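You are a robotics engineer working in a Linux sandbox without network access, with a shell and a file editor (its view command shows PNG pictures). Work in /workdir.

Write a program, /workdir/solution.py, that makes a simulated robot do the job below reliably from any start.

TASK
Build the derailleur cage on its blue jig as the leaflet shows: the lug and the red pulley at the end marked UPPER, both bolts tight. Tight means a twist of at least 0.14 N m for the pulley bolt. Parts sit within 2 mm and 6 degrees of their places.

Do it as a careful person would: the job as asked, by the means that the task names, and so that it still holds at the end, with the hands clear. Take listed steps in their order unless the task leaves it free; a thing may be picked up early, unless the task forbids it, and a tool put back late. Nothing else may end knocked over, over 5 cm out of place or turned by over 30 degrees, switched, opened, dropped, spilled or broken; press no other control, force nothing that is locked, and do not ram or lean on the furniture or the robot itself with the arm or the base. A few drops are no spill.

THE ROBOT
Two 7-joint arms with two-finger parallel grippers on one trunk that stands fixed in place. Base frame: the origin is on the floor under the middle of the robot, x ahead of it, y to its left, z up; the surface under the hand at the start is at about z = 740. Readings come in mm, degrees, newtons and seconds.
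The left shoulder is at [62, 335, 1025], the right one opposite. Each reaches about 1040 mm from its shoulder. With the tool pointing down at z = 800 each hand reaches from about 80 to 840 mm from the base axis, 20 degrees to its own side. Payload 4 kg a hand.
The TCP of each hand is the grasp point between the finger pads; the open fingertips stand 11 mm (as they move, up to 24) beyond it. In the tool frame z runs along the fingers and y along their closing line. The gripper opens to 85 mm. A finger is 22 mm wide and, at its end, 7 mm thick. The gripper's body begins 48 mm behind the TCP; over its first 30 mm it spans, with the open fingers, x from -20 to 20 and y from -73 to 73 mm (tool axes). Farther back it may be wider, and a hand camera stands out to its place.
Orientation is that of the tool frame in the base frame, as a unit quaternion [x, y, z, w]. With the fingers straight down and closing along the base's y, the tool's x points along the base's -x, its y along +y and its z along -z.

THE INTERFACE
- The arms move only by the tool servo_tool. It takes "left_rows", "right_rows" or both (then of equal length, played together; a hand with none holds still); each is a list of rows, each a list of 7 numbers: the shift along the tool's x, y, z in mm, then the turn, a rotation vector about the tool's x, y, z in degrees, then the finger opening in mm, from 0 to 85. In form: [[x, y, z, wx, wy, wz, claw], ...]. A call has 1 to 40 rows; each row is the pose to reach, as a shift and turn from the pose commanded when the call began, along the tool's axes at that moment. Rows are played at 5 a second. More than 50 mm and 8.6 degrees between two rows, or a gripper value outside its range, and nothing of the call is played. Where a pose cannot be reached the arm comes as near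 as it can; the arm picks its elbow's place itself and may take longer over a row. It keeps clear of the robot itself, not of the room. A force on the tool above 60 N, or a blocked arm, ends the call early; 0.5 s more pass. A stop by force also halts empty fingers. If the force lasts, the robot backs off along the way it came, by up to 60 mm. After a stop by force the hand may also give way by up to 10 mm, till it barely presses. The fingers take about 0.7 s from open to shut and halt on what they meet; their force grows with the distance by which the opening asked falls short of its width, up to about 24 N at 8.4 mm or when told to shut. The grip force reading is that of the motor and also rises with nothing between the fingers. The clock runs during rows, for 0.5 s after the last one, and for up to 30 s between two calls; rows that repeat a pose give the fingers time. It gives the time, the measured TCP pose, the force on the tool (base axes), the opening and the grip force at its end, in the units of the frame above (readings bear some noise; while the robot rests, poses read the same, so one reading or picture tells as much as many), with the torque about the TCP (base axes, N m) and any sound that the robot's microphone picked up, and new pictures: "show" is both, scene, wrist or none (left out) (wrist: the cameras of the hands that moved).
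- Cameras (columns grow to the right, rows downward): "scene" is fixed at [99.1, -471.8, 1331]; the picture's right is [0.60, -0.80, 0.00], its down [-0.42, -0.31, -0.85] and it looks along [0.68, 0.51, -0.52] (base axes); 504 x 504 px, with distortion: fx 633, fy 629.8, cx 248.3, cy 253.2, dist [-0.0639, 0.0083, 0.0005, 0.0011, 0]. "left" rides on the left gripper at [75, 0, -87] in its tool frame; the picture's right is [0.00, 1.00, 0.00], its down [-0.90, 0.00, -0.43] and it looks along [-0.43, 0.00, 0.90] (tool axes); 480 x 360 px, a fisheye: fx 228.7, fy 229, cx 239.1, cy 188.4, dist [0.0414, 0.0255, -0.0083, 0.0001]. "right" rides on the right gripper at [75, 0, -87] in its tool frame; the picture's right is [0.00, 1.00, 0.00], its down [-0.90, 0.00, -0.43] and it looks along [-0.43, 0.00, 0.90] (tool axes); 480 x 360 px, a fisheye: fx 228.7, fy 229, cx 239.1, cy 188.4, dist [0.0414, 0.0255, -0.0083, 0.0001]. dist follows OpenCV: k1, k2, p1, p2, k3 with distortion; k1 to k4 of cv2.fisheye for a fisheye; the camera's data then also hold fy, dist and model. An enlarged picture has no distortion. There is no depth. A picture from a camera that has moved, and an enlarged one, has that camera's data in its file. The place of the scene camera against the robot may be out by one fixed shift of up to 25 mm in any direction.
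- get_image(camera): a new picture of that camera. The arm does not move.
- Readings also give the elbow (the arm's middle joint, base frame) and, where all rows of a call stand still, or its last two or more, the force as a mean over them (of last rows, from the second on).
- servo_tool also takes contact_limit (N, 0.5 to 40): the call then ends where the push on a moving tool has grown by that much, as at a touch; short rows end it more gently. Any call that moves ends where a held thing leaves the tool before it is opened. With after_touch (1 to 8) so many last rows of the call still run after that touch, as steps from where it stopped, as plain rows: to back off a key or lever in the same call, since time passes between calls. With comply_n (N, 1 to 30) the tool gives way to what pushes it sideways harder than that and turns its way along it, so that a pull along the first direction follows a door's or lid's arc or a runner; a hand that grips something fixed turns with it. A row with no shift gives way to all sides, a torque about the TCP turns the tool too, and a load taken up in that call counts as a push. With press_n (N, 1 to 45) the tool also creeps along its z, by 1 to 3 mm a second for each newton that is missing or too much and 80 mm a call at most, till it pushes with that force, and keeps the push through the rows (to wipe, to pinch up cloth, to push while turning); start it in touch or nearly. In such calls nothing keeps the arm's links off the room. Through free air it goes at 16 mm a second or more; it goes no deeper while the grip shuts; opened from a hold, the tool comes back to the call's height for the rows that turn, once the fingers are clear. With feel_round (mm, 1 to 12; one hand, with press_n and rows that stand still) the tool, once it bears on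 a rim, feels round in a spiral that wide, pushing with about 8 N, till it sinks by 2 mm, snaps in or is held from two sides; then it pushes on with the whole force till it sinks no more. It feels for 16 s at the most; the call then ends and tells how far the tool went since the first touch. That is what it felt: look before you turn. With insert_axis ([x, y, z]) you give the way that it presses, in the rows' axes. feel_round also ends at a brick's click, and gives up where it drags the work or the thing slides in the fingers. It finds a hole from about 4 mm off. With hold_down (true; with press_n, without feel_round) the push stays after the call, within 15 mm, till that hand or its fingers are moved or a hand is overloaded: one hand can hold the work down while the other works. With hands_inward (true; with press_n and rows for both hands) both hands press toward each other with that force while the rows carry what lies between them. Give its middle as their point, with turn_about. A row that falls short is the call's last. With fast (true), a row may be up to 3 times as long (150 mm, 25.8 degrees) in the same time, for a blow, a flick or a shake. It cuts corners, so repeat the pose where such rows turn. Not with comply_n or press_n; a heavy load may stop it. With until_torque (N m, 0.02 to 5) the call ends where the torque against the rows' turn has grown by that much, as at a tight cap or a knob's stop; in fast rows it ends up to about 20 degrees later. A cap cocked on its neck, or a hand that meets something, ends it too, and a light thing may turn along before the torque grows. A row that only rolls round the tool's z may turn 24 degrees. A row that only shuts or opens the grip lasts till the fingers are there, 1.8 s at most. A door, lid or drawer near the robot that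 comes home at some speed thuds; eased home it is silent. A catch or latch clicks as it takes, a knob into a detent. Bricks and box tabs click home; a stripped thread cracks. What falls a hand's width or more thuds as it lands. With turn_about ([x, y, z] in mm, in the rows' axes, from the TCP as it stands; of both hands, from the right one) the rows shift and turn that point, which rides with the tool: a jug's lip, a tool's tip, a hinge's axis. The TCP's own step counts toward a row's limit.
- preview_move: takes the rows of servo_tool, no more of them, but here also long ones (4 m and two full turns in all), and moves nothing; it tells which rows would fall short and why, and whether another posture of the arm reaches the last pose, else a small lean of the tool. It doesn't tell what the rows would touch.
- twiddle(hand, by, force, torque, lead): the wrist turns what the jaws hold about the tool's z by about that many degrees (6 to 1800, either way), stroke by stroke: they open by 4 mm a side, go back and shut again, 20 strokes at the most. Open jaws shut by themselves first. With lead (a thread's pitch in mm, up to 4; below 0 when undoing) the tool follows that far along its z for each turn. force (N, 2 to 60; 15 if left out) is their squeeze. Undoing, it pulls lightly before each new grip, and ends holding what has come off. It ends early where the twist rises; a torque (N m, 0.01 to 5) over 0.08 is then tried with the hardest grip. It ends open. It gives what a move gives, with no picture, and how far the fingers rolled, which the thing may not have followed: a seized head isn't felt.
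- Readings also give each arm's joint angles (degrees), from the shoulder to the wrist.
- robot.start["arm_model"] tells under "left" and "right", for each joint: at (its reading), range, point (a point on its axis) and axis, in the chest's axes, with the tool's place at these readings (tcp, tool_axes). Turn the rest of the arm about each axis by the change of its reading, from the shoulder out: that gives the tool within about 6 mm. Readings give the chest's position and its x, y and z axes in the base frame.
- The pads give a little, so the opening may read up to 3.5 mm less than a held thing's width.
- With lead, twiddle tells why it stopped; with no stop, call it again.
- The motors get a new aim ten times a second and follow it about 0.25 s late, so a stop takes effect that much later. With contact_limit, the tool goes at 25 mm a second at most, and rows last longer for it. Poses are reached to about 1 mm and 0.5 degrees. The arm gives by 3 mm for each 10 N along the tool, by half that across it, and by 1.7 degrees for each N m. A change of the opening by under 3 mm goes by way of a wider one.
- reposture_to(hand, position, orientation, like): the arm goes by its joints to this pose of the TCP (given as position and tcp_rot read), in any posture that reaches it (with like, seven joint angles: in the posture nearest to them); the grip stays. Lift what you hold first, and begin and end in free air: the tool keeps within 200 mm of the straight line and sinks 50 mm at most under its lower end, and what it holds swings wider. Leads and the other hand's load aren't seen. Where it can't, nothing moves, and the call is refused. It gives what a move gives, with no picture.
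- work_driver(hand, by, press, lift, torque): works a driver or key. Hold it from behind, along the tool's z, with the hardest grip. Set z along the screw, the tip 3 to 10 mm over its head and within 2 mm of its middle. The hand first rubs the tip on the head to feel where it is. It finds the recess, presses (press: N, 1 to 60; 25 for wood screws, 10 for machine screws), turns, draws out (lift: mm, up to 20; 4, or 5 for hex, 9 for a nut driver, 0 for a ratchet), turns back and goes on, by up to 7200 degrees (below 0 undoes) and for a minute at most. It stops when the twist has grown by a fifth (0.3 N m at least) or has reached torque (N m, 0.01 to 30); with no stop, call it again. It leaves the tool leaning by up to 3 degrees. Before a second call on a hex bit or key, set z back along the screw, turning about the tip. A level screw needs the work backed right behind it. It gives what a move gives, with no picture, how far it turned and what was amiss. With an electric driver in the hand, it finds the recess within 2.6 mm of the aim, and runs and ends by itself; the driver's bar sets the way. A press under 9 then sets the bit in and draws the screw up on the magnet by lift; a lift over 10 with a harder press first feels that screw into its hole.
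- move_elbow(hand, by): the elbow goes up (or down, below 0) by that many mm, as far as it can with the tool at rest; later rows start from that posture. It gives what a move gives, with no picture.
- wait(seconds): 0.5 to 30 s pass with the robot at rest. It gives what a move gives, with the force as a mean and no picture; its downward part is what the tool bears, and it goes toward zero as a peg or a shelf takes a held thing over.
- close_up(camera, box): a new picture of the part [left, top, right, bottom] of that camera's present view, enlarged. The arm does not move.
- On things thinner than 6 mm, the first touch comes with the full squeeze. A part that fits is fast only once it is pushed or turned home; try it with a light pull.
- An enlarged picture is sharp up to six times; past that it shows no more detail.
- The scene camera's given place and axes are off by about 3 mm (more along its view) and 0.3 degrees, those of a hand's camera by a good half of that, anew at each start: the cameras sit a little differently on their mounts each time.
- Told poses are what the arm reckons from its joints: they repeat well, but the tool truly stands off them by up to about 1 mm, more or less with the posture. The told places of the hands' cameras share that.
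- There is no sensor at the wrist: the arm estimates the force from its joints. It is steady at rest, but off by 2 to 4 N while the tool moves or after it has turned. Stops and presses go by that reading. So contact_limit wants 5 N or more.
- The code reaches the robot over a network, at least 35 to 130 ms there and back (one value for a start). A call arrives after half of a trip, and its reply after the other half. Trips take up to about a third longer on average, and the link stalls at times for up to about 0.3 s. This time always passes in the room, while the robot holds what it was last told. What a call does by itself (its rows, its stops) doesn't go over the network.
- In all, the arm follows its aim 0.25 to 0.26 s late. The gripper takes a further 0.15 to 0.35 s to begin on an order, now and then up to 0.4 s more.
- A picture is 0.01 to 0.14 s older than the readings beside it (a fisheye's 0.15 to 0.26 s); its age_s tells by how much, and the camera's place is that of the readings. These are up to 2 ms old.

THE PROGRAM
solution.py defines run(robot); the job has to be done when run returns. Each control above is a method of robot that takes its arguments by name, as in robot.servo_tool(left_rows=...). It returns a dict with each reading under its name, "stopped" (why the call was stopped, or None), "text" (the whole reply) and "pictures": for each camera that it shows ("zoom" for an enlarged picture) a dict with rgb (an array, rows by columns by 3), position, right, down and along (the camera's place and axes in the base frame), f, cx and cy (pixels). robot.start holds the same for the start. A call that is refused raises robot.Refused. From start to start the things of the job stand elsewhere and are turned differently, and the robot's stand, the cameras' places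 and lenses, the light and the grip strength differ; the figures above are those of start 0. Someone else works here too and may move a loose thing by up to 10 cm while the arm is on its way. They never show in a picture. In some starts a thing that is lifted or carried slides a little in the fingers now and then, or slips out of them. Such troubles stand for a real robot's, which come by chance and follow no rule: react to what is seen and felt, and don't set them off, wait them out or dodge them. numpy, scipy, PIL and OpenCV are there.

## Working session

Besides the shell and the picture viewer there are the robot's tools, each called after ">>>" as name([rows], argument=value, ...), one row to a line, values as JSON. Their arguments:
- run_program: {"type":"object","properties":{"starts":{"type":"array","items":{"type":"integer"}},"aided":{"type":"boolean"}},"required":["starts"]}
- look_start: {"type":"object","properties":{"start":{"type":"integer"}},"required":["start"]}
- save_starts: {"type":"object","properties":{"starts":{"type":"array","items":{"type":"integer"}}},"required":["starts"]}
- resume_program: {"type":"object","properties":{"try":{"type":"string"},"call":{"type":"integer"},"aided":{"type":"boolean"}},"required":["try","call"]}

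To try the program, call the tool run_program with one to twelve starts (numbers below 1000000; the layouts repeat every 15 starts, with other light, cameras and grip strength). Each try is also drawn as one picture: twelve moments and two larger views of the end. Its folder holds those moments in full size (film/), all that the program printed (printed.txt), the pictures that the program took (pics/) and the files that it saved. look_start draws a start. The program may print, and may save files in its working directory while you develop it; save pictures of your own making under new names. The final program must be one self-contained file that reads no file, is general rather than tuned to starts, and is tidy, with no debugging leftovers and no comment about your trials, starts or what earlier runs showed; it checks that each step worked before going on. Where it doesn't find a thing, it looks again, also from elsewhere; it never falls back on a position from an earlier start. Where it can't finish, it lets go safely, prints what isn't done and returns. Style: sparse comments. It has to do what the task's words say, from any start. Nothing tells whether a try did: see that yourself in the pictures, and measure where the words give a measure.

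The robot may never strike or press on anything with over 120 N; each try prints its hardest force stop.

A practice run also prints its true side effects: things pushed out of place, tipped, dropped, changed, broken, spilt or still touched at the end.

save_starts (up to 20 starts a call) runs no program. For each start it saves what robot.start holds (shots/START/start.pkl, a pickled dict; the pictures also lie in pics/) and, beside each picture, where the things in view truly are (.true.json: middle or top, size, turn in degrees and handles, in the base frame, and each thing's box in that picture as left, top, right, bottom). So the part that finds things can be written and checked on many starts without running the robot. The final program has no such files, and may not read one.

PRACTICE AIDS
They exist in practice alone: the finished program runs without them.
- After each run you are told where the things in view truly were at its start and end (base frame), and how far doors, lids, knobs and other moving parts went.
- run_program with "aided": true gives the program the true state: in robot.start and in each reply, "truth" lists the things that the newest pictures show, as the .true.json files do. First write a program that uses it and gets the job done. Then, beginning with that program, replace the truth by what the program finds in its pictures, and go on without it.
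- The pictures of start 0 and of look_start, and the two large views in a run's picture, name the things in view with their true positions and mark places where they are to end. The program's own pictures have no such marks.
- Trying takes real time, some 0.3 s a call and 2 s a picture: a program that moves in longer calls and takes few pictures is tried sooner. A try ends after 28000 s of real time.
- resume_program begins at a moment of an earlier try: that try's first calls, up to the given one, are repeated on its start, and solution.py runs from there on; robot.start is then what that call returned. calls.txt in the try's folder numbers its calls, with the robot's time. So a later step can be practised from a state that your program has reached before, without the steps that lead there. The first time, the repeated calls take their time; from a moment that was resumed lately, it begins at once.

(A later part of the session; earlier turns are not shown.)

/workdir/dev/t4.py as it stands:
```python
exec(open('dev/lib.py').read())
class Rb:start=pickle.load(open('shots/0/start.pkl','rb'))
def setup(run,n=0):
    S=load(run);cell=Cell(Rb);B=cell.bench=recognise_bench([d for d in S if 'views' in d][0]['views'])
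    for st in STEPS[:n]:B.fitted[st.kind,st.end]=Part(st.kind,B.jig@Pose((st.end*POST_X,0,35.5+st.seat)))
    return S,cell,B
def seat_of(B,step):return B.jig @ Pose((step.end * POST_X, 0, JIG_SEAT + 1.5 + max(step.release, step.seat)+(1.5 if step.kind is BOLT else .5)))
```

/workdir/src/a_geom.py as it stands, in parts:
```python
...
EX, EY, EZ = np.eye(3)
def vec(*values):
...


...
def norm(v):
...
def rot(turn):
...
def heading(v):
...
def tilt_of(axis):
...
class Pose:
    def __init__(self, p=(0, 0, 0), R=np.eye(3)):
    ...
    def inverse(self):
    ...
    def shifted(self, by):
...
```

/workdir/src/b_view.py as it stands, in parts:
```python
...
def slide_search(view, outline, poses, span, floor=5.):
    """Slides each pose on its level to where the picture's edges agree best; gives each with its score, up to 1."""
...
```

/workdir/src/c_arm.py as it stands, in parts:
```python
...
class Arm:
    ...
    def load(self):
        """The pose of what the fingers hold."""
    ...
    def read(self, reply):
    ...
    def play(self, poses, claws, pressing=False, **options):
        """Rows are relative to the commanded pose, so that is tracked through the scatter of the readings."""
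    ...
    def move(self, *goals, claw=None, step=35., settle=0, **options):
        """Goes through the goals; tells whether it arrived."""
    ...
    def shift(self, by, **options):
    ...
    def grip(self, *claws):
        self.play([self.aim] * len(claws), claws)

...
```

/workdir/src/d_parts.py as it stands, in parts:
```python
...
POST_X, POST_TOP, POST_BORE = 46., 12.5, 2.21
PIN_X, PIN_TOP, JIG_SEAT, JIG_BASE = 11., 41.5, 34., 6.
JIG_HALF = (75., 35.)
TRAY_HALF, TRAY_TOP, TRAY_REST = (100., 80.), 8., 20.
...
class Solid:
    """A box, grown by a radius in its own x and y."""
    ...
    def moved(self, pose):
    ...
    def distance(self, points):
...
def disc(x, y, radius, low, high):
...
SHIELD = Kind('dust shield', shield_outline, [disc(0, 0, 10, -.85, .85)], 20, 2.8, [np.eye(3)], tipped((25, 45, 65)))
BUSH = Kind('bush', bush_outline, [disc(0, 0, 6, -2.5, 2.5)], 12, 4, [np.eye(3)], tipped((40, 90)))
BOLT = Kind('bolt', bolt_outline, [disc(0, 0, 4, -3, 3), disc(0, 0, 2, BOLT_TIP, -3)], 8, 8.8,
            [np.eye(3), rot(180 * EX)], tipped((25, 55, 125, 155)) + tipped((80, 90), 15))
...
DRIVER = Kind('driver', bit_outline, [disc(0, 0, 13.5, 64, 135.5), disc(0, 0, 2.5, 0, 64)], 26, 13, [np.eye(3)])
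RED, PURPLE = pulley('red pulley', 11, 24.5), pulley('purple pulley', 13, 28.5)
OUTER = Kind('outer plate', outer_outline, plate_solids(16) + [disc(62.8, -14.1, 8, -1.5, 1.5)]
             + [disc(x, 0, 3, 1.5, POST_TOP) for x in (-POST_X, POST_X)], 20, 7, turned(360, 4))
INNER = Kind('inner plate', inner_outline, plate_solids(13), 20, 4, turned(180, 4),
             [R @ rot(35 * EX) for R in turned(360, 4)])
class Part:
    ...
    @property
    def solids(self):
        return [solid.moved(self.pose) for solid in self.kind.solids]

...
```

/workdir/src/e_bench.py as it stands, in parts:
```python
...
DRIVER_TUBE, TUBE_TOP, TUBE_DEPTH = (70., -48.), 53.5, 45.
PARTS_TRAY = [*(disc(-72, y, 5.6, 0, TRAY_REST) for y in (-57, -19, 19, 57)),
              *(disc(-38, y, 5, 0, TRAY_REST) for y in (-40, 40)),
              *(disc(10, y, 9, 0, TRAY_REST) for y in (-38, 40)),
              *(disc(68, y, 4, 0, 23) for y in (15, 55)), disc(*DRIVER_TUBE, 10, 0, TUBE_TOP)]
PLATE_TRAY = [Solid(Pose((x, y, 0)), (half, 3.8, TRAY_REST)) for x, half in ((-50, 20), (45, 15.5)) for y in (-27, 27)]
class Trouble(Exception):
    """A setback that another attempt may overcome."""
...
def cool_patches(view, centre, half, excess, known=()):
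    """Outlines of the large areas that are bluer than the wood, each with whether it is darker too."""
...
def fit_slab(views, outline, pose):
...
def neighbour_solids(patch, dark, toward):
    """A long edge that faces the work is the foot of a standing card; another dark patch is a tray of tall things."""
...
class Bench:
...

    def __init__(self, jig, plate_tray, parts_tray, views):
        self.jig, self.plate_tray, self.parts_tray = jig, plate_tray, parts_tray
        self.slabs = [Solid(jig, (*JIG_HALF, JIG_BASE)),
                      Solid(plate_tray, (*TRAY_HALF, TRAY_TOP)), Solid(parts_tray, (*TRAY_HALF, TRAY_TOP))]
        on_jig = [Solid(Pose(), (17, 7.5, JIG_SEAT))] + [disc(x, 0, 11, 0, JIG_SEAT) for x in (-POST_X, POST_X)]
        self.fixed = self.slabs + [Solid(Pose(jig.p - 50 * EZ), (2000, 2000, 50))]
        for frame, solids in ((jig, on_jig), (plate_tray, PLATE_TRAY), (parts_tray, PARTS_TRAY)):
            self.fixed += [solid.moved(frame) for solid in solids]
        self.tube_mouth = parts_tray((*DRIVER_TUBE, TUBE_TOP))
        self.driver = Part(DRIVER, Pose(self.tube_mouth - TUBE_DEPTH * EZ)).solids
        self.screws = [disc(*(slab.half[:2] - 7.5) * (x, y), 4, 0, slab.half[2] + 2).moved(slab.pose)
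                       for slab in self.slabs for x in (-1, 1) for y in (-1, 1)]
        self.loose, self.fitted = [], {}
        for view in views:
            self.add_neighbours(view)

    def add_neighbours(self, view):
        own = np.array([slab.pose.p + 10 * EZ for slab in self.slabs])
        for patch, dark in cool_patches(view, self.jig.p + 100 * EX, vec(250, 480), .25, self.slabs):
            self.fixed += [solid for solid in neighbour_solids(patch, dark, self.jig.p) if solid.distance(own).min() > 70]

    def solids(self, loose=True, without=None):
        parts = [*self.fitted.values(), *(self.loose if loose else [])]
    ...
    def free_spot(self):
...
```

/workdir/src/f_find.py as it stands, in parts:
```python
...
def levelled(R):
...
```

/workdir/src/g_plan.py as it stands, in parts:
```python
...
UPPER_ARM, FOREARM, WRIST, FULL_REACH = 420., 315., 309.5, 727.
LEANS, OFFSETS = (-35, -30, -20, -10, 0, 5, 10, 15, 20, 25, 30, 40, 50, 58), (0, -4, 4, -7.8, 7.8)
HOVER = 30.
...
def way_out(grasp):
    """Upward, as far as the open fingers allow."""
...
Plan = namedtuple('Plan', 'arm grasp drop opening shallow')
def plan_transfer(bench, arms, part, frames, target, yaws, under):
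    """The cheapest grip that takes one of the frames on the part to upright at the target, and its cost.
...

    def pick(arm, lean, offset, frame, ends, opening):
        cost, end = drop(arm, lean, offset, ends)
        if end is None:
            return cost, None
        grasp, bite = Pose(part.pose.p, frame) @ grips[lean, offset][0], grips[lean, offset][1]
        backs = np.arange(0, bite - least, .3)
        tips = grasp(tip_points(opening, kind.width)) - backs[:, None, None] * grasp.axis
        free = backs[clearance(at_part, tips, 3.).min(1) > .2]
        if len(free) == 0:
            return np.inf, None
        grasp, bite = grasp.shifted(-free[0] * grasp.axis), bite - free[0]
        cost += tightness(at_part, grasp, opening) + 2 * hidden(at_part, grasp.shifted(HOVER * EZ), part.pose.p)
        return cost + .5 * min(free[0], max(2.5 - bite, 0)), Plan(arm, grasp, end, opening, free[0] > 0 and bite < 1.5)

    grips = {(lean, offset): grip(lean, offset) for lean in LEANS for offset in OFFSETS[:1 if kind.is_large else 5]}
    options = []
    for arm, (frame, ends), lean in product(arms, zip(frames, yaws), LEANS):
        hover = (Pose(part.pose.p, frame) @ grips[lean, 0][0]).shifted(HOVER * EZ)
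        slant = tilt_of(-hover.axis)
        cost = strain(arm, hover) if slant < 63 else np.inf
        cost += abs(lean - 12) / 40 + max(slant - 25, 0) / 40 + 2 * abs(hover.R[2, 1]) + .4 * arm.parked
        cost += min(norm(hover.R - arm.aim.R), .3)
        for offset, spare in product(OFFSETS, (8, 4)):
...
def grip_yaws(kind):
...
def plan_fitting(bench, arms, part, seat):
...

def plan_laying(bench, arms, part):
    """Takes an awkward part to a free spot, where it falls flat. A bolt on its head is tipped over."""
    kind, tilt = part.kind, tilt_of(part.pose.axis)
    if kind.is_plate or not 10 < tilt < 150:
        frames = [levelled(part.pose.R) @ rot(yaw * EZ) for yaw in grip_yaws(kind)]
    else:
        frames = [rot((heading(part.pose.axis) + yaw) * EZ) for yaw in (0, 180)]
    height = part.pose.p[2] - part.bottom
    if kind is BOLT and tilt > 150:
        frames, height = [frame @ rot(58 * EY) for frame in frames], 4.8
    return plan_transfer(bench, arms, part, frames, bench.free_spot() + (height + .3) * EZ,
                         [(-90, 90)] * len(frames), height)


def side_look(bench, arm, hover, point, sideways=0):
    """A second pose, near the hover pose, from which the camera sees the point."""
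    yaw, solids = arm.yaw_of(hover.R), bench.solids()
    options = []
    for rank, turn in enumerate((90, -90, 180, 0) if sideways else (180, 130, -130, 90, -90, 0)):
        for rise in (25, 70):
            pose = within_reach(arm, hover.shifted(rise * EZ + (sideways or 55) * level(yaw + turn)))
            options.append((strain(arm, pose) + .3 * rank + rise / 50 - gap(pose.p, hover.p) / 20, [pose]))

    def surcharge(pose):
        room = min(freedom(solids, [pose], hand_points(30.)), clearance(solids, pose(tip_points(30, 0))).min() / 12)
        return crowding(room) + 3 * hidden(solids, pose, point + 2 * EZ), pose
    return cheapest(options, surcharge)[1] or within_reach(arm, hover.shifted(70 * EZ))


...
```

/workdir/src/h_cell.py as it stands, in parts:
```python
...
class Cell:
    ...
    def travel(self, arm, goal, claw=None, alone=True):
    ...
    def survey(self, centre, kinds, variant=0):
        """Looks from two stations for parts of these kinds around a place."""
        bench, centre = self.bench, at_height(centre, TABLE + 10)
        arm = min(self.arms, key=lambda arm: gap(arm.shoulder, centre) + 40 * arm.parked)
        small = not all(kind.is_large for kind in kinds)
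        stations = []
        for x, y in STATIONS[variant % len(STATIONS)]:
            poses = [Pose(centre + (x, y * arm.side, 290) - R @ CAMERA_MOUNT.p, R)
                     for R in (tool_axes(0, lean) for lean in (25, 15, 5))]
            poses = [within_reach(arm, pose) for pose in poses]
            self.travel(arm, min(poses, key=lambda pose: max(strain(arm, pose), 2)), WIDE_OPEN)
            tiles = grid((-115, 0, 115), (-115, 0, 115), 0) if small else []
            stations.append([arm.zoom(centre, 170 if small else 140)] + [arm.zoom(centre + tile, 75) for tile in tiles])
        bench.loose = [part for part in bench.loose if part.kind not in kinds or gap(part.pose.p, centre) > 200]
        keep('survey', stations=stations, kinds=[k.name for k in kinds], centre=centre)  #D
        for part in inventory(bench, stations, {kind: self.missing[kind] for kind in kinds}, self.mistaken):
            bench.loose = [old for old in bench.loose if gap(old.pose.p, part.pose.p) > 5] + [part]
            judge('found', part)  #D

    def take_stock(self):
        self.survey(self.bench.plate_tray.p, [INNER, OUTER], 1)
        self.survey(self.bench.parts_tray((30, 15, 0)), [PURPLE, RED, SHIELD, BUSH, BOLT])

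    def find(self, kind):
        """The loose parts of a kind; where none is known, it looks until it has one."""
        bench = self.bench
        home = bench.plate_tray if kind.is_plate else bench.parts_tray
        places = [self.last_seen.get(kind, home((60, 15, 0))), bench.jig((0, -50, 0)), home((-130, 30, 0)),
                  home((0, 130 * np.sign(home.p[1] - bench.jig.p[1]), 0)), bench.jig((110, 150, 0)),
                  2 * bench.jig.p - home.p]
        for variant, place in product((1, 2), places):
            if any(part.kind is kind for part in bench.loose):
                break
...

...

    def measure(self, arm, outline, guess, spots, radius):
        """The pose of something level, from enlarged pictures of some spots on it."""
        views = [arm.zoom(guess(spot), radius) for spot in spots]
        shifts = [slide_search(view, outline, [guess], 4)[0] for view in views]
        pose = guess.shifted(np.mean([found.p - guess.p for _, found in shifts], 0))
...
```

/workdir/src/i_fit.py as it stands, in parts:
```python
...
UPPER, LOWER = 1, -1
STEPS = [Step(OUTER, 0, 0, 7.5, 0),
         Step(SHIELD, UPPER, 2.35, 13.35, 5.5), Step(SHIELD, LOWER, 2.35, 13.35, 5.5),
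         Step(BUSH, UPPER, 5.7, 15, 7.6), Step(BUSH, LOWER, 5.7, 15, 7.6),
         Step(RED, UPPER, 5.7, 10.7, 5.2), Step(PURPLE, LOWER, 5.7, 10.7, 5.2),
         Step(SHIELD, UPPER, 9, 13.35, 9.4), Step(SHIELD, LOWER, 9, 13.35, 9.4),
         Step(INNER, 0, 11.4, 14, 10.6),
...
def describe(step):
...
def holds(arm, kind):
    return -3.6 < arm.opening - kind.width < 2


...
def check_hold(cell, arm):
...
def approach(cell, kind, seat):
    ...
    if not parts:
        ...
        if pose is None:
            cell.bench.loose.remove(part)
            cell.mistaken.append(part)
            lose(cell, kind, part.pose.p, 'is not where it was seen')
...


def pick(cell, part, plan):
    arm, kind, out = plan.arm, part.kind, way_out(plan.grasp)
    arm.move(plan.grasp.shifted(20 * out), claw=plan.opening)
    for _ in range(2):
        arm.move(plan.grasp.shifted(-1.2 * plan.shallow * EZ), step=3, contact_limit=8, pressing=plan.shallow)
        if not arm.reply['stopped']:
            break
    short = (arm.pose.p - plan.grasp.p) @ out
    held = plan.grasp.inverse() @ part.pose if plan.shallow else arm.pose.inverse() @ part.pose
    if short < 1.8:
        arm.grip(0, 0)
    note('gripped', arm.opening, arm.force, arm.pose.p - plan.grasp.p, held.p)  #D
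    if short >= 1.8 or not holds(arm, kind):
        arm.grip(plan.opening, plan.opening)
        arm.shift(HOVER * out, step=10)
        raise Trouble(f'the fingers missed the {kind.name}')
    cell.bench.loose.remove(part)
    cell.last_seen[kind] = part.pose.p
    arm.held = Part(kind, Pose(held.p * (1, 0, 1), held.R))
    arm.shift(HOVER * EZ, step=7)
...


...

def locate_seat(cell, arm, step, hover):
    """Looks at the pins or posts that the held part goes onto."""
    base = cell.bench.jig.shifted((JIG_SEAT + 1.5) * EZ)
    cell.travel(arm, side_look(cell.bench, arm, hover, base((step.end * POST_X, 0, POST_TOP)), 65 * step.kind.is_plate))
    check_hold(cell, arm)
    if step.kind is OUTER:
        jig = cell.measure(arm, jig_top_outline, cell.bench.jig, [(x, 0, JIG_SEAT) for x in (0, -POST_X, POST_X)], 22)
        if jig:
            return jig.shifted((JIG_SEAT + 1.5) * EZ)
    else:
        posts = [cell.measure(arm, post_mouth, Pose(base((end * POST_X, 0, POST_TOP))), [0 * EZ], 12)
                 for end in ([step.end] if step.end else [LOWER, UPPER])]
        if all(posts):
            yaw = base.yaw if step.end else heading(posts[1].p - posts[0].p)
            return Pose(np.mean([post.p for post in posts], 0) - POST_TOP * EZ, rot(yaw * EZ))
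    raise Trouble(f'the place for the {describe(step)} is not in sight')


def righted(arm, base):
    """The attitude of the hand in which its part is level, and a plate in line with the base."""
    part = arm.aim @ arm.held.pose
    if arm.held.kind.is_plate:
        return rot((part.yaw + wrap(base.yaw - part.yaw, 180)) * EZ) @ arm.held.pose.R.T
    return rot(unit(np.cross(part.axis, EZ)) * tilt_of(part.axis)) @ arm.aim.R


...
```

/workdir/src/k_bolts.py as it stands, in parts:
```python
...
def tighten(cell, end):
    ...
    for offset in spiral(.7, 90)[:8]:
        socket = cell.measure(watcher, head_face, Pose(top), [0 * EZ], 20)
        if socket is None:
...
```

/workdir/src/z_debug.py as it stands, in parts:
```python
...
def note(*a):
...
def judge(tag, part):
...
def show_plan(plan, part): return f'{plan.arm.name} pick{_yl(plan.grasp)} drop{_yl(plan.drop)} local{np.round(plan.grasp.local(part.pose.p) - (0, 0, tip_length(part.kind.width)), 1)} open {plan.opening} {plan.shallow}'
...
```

View /workdir/pics/a.png

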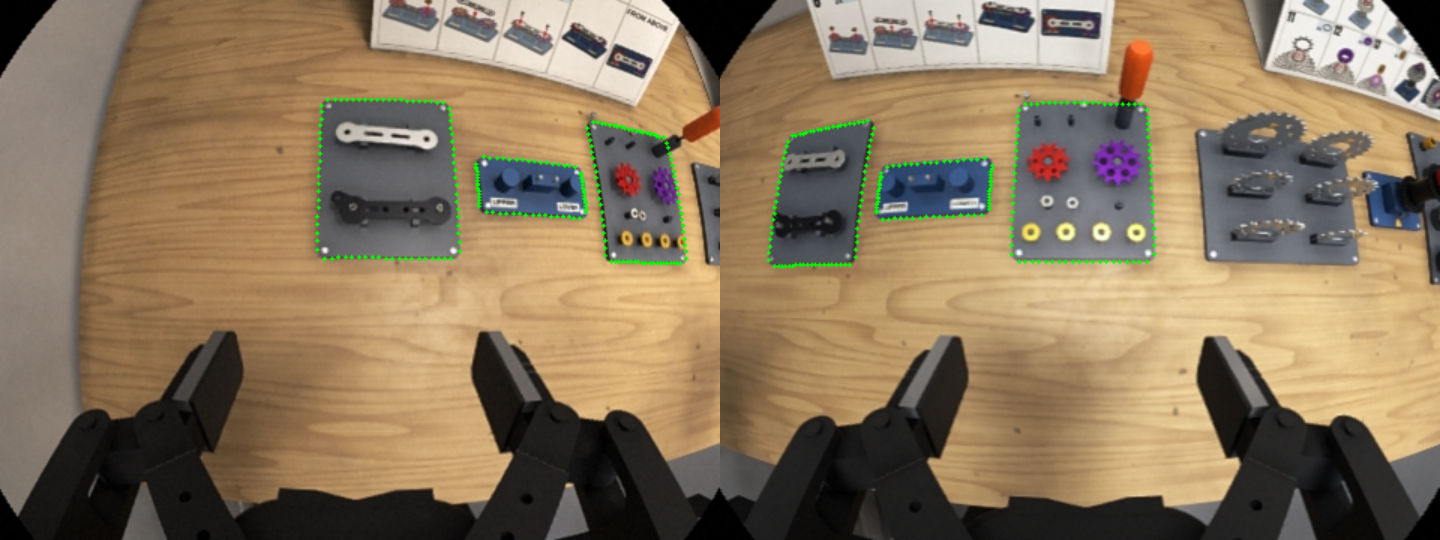

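```bash
cd /workdir && python3 - <<'EOF'
def sub(f,a,b,n=1):
    s=open(f).read();assert a in s,(f,a);open(f,'w').write(s.replace(a,b) if n==0 else s.replace(a,b,n))
def between(f,a,b,new):
    s=open(f).read();i=s.index(a);j=s.index(b,i);open(f,'w').write(s[:i]+new+s[j:])
open('dev/ed.py','w').write('''def sub(f,a,b,n=1):
    f='src/'+f+'.py';s=open(f).read();assert a in s,(f,a);open(f,'w').write(s.replace(a,b) if n==0 else s.replace(a,b,n))
def between(f,a,b,new):
    f='src/'+f+'.py';s=open(f).read();i=s.index(a);j=s.index(b,i) if b else len(s);open(f,'w').write(s[:i]+new+s[j:])
''')
exec(open('dev/ed.py').read())
between('e_bench','    def __init__(self, jig, plate_tray','    def solids(','''    def __init__(self, jig, plate_tray, parts_tray, views):
        self.jig, self.plate_tray, self.parts_tray = jig, plate_tray, parts_tray
        self.loose, self.fitted, self.neighbours = [], {}, []
        self.place_fixtures()
        own = np.array([slab.pose.p + 10 * EZ for slab in self.slabs])
        for view in views:
            for patch, dark in cool_patches(view, jig.p + 100 * EX, vec(250, 480), .25, self.slabs):
                self.neighbours += [s for s in neighbour_solids(patch, dark, jig.p) if s.distance(own).min() > 70]
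        self.place_fixtures()

    def place_fixtures(self):
        jig, trays = self.jig, (self.plate_tray, self.parts_tray)
        self.slabs = [Solid(jig, (*JIG_HALF, JIG_BASE))] + [Solid(tray, (*TRAY_HALF, TRAY_TOP)) for tray in trays]
        self.fixed = self.slabs + self.neighbours + [Solid(Pose(jig.p - 50 * EZ), (2000, 2000, 50))]
        for frame, solids in zip((jig, *trays), (JIG, PLATE_TRAY, PARTS_TRAY)):
            self.fixed += [solid.moved(frame) for solid in solids]
        self.tube_mouth = self.parts_tray((*DRIVER_TUBE, TUBE_TOP))
        self.driver = Part(DRIVER, Pose(self.tube_mouth - TUBE_DEPTH * EZ)).solids
        self.screws = [disc(*(slab.half[:2] - 7.5) * (x, y), 4, 0, slab.half[2] + 2).moved(slab.pose)
                       for slab in self.slabs for x in (-1, 1) for y in (-1, 1)]

''')
sub('e_bench','PARTS_TRAY = [','JIG = [Solid(Pose(), (17, 7.5, JIG_SEAT)), *(disc(x, 0, 11, 0, JIG_SEAT) for x in (-POST_X, POST_X))]\nPARTS_TRAY = [')
sub('h_cell',"""            judge('found', part)  #D
""","""            judge('found', part)  #D
        return [views[0] for views in stations]
""")
between('h_cell','    def take_stock','    def find(','''    def take_stock(self):
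        bench = self.bench
        views = self.survey(bench.plate_tray.p, [INNER, OUTER], 1)
        bench.plate_tray = fit_slab(views, tray_outline, bench.plate_tray)
        views = self.survey(bench.parts_tray((30, 15, 0)), [PURPLE, RED, SHIELD, BUSH, BOLT])
        bench.parts_tray = fit_slab(views, tray_outline, bench.parts_tray)
        bench.place_fixtures()

''')
sub('h_cell',"slide_search(view, outline, [guess], 4)[0]","slide_search(view, outline, [guess], 5, floor)[0]")
sub('h_cell',"def measure(self, arm, outline, guess, spots, radius):","def measure(self, arm, outline, guess, radius, spots=((0, 0, 0),), floor=5.):")
sub('k_bolts',"head_face, Pose(top), [0 * EZ], 20)","head_face, Pose(top), 20, floor=2.)")
sub('e_bench',"self.loose, self.fitted, self.neighbours = [], {}, []","self.loose, self.fitted, self.neighbours, self.failed_grasps = [], {}, [], []")
# planner
sub('g_plan',"(0, -4, 4, -7.8, 7.8)","(0, -4, 4, -7.5, 7.5, -9.2, 9.2)")
sub('g_plan',"OFFSETS[:1 if kind.is_large else 5]}","OFFSETS[:1 if kind.is_large else None]}")
sub('g_plan',"""        return cost + .5 * min(free[0], max(2.5 - bite, 0)), Plan(arm, grasp, end, opening, free[0] > 0 and bite < 1.5)
""","""        cost += sum(norm(old.p - grasp.p) < 20 and norm(old.R - grasp.R) < .5 for old in bench.failed_grasps)
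        shallow = free[0] > 0 and bite < 1.5
        # The flat ends of the fingers ride over a thin part on the floor; only their lower corners get hold of it.
        if shallow and kind is SHIELD:
            cost += 4 * (offset * grasp.R[2, 0] > -1.5) + 2 * (abs(offset) < 9) + 2 * (abs(grasp.R[2, 0]) > .45)
        return cost + .5 * min(free[0], max(2.5 - bite, 0)), Plan(arm, grasp, end, opening, shallow)
""")
between('g_plan','def plan_laying','def side_look','''def plan_laying(bench, arms, part):
    """Takes an awkward part to a free spot, where it falls flat; a bolt with its tip away from the robot."""
    kind, tilt = part.kind, tilt_of(part.pose.axis)
    frames = [levelled(part.pose.R) @ rot(yaw * EZ) for yaw in grip_yaws(kind)]
    if kind is BOLT and tilt > 150:
        frames = [frame @ rot(turn * EY) for frame in frames for turn in (58, -58)]
    elif not kind.is_plate and tilt > 10:
        frames = [rot((heading(part.pose.axis) + yaw) * EZ) for yaw in (0, 180)]
    ends = [((135, -135) if part.pose.axis @ frame[:, 0] > .1 else (45, -45)) if kind is BOLT else (-90, -45, 0, 45, 90)
            for frame in frames]
    height = part.pose.p[2] - part.bottom + 7
    return plan_transfer(bench, arms, part, frames, bench.free_spot() + height * EZ, ends, height - .3)


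''')
sub('i_fit',"return -3.6 < arm.opening - kind.width < 2","return max(kind.width - 3.6, arm.claw + 1.1) < arm.opening < kind.width + 2")
between('i_fit','def pick(','    cell.bench.loose.remove(part)\n    cell.last_seen','''def pick(cell, part, plan):
    arm, kind, out = plan.arm, part.kind, way_out(plan.grasp)
    arm.move(plan.grasp.shifted(20 * out), claw=plan.opening)
    for _ in range(2):
        if arm.move(plan.grasp, step=3, contact_limit=8):
            break
    arrived, held = (arm.pose.p - plan.grasp.p) @ out < 1.8, arm.pose.inverse() @ part.pose
    if arrived and plan.shallow:
        arm.move(plan.grasp.shifted(-4.2 * EZ), step=2, pressing=True)
        arm.grip(*kind.width + vec(4, .8, -3, -3), *[0] * (kind is not SHIELD))
    elif arrived:
        arm.grip(0, 0)
    note('gripped', arm.opening, arm.force, arm.pose.p - plan.grasp.p, held.p)  #D
    if not holds(arm, kind):
        cell.bench.failed_grasps.append(plan.grasp)
        arm.grip(plan.opening, plan.opening)
        arm.shift(HOVER * out, step=10)
        raise Trouble(f'the fingers missed the {kind.name}')
''')
sub('c_arm',"self.play([self.aim] * len(claws), claws)","self.play([self.aim] * len(claws), claws, pressing=True)")
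between('i_fit','def locate_seat','def righted','''def locate_seat(cell, arm, step, hover):
    """Looks at the pins or posts that the held part goes onto."""
    bench, rise = cell.bench, (JIG_SEAT + 1.5) * EZ
    base, posts = bench.jig.shifted(rise), dict.fromkeys([step.end] if step.end else [LOWER, UPPER])
    for lift, sideways in ((0, 65 * step.kind.is_plate), (30, 90), (60, 0)):
        cell.travel(arm, side_look(bench, arm, hover.shifted(lift * EZ), base((step.end * POST_X, 0, POST_TOP)), sideways))
        check_hold(cell, arm)
        if step.kind is OUTER:
            jig = cell.measure(arm, jig_top_outline, bench.jig, 22, [(x, 0, JIG_SEAT) for x in (0, -POST_X, POST_X)])
            if jig:
                bench.jig = jig
                bench.place_fixtures()
                return jig.shifted(rise)
            continue
        for end in posts:
            posts[end] = posts[end] or cell.measure(arm, post_mouth, Pose(base((end * POST_X, 0, POST_TOP))), 13)
        if all(posts.values()):
            yaw = base.yaw if step.end else heading(posts[UPPER].p - posts[LOWER].p)
            return Pose(np.mean([post.p for post in posts.values()], 0) - POST_TOP * EZ, rot(yaw * EZ))
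    raise Trouble(f'the place for the {describe(step)} is not in sight')


''')
EOF
cat > dev/t5.py <<'EOF'
exec(open('dev/t4.py').read())
import time
for d in load('031_start3')+load('030*')+load('029*'):
    if d['tag']=='measure' and d['outline']=='head_face':
        print(d['run'],d['n'],[(round(s,2),np.round(p.p-d['fit'].p,1)[:2]) for s,p in (slide_search(d['views'][0],head_face,[d['guess']],5,f)[0] for f in (5.,2.,1.))],round(slide_search(d['views'][0],head_face,[d['guess'].shifted(vec(0,12,0))],5,2.)[0][0],2))
def tr(run,n,part):
    S,cell,B=setup(run,n);B.parts_tray.p[1]-=2;B.place_fixtures();t=time.time()
    for c,p in (plan_fitting(B,cell.arms,part,seat_of(B,STEPS[n])),plan_laying(B,cell.arms,part)):print(run,round(c,1),p and show_plan(p,part),round(time.time()-t,1))
tr('031_start0',11,Part(BOLT,Pose((791,-205,751),rot(180*EX))))
tr('031_start8',8,Part(SHIELD,Pose((643,-132,748.85))))
tr('031_start8',8,Part(SHIELD,Pose((640,-120,748.85))))
tr('031_start8',1,Part(SHIELD,Pose((643,-132,748.85))))
tr('031_start1',8,Part(SHIELD,Pose((528,11,740.85))))
EOF
python3 dev/t5.py
```

```text
031_start3 360 [(0.36, array([-0.,  0.])), (0.43, array([-0.,  0.])), (0.45, array([-0.,  0.]))] 0.19
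031_start3 364 [(0.36, array([-0.1,  0.1])), (0.44, array([-0.1,  0.1])), (0.46, array([-0.1,  0.1]))] 0.16
031_start3 368 [(0.35, array([-0.2,  0.1])), (0.42, array([-0.2,  0.1])), (0.44, array([-0.2,  0.1]))] 0.14
030_start10 19 [(0.57, array([-0.1, -0.1])), (0.61, array([-0.1, -0.1])), (0.62, array([-0.1, -0.1]))] 0.39
030_start10 105 [(0.6, array([-0.1, -0. ])), (0.64, array([-0.1, -0. ])), (0.65, array([-0.1, -0. ]))] 0.42
030_start10 203 [(0.65, array([-0.2,  0. ])), (0.68, array([-0.2,  0. ])), (0.68, array([-0.2,  0. ]))] 0.37
029_start7 19 [(0.64, array([-0. , -0.1])), (0.66, array([-0.2, -0. ])), (0.66, array([-0.2, -0. ]))] 0.3
029_start7 112 [(0.64, array([-0. ,  0.1])), (0.65, array([-0. ,  0.1])), (0.65, array([-0. ,  0.1]))] 0.34
031_start0 inf None 3.0
031_start0 3.1 right pick(-45, 48) drop(45, -10) local[-9.2 -0.  -2. ] open 16 False 3.0
031_start8 2.7 right pick(45, 10) drop(29, 10) local[-9.2  0.  -0.1] open 28 True 4.4
031_start8 2.5 right pick(45, 10) drop(45, 10) local[-9.2  0.  -0.2] open 28 True 4.4
031_start8 4.3 right pick(15, 10) drop(29, 10) local[-9.2 -0.  -0.1] open 24 True 6.6
031_start8 4.1 right pick(15, 10) drop(45, 10) local[-9.2  0.  -0.2] open 24 True 6.6
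031_start8 3.1 right pick(45, 10) drop(29, 10) local[-9.2  0.  -0.1] open 28 True 3.5
031_start8 2.5 right pick(45, 10) drop(45, 10) local[-9.2  0.  -0.2] open 28 True 3.5
031_start1 2.5 right pick(0, 10) drop(30, 10) local[-9.2 -0.  -0.1] open 28 True 10.2
031_start1 2.5 right pick(0, 10) drop(45, 10) local[-9.2 -0.  -0.2] open 28 True 10.2
```

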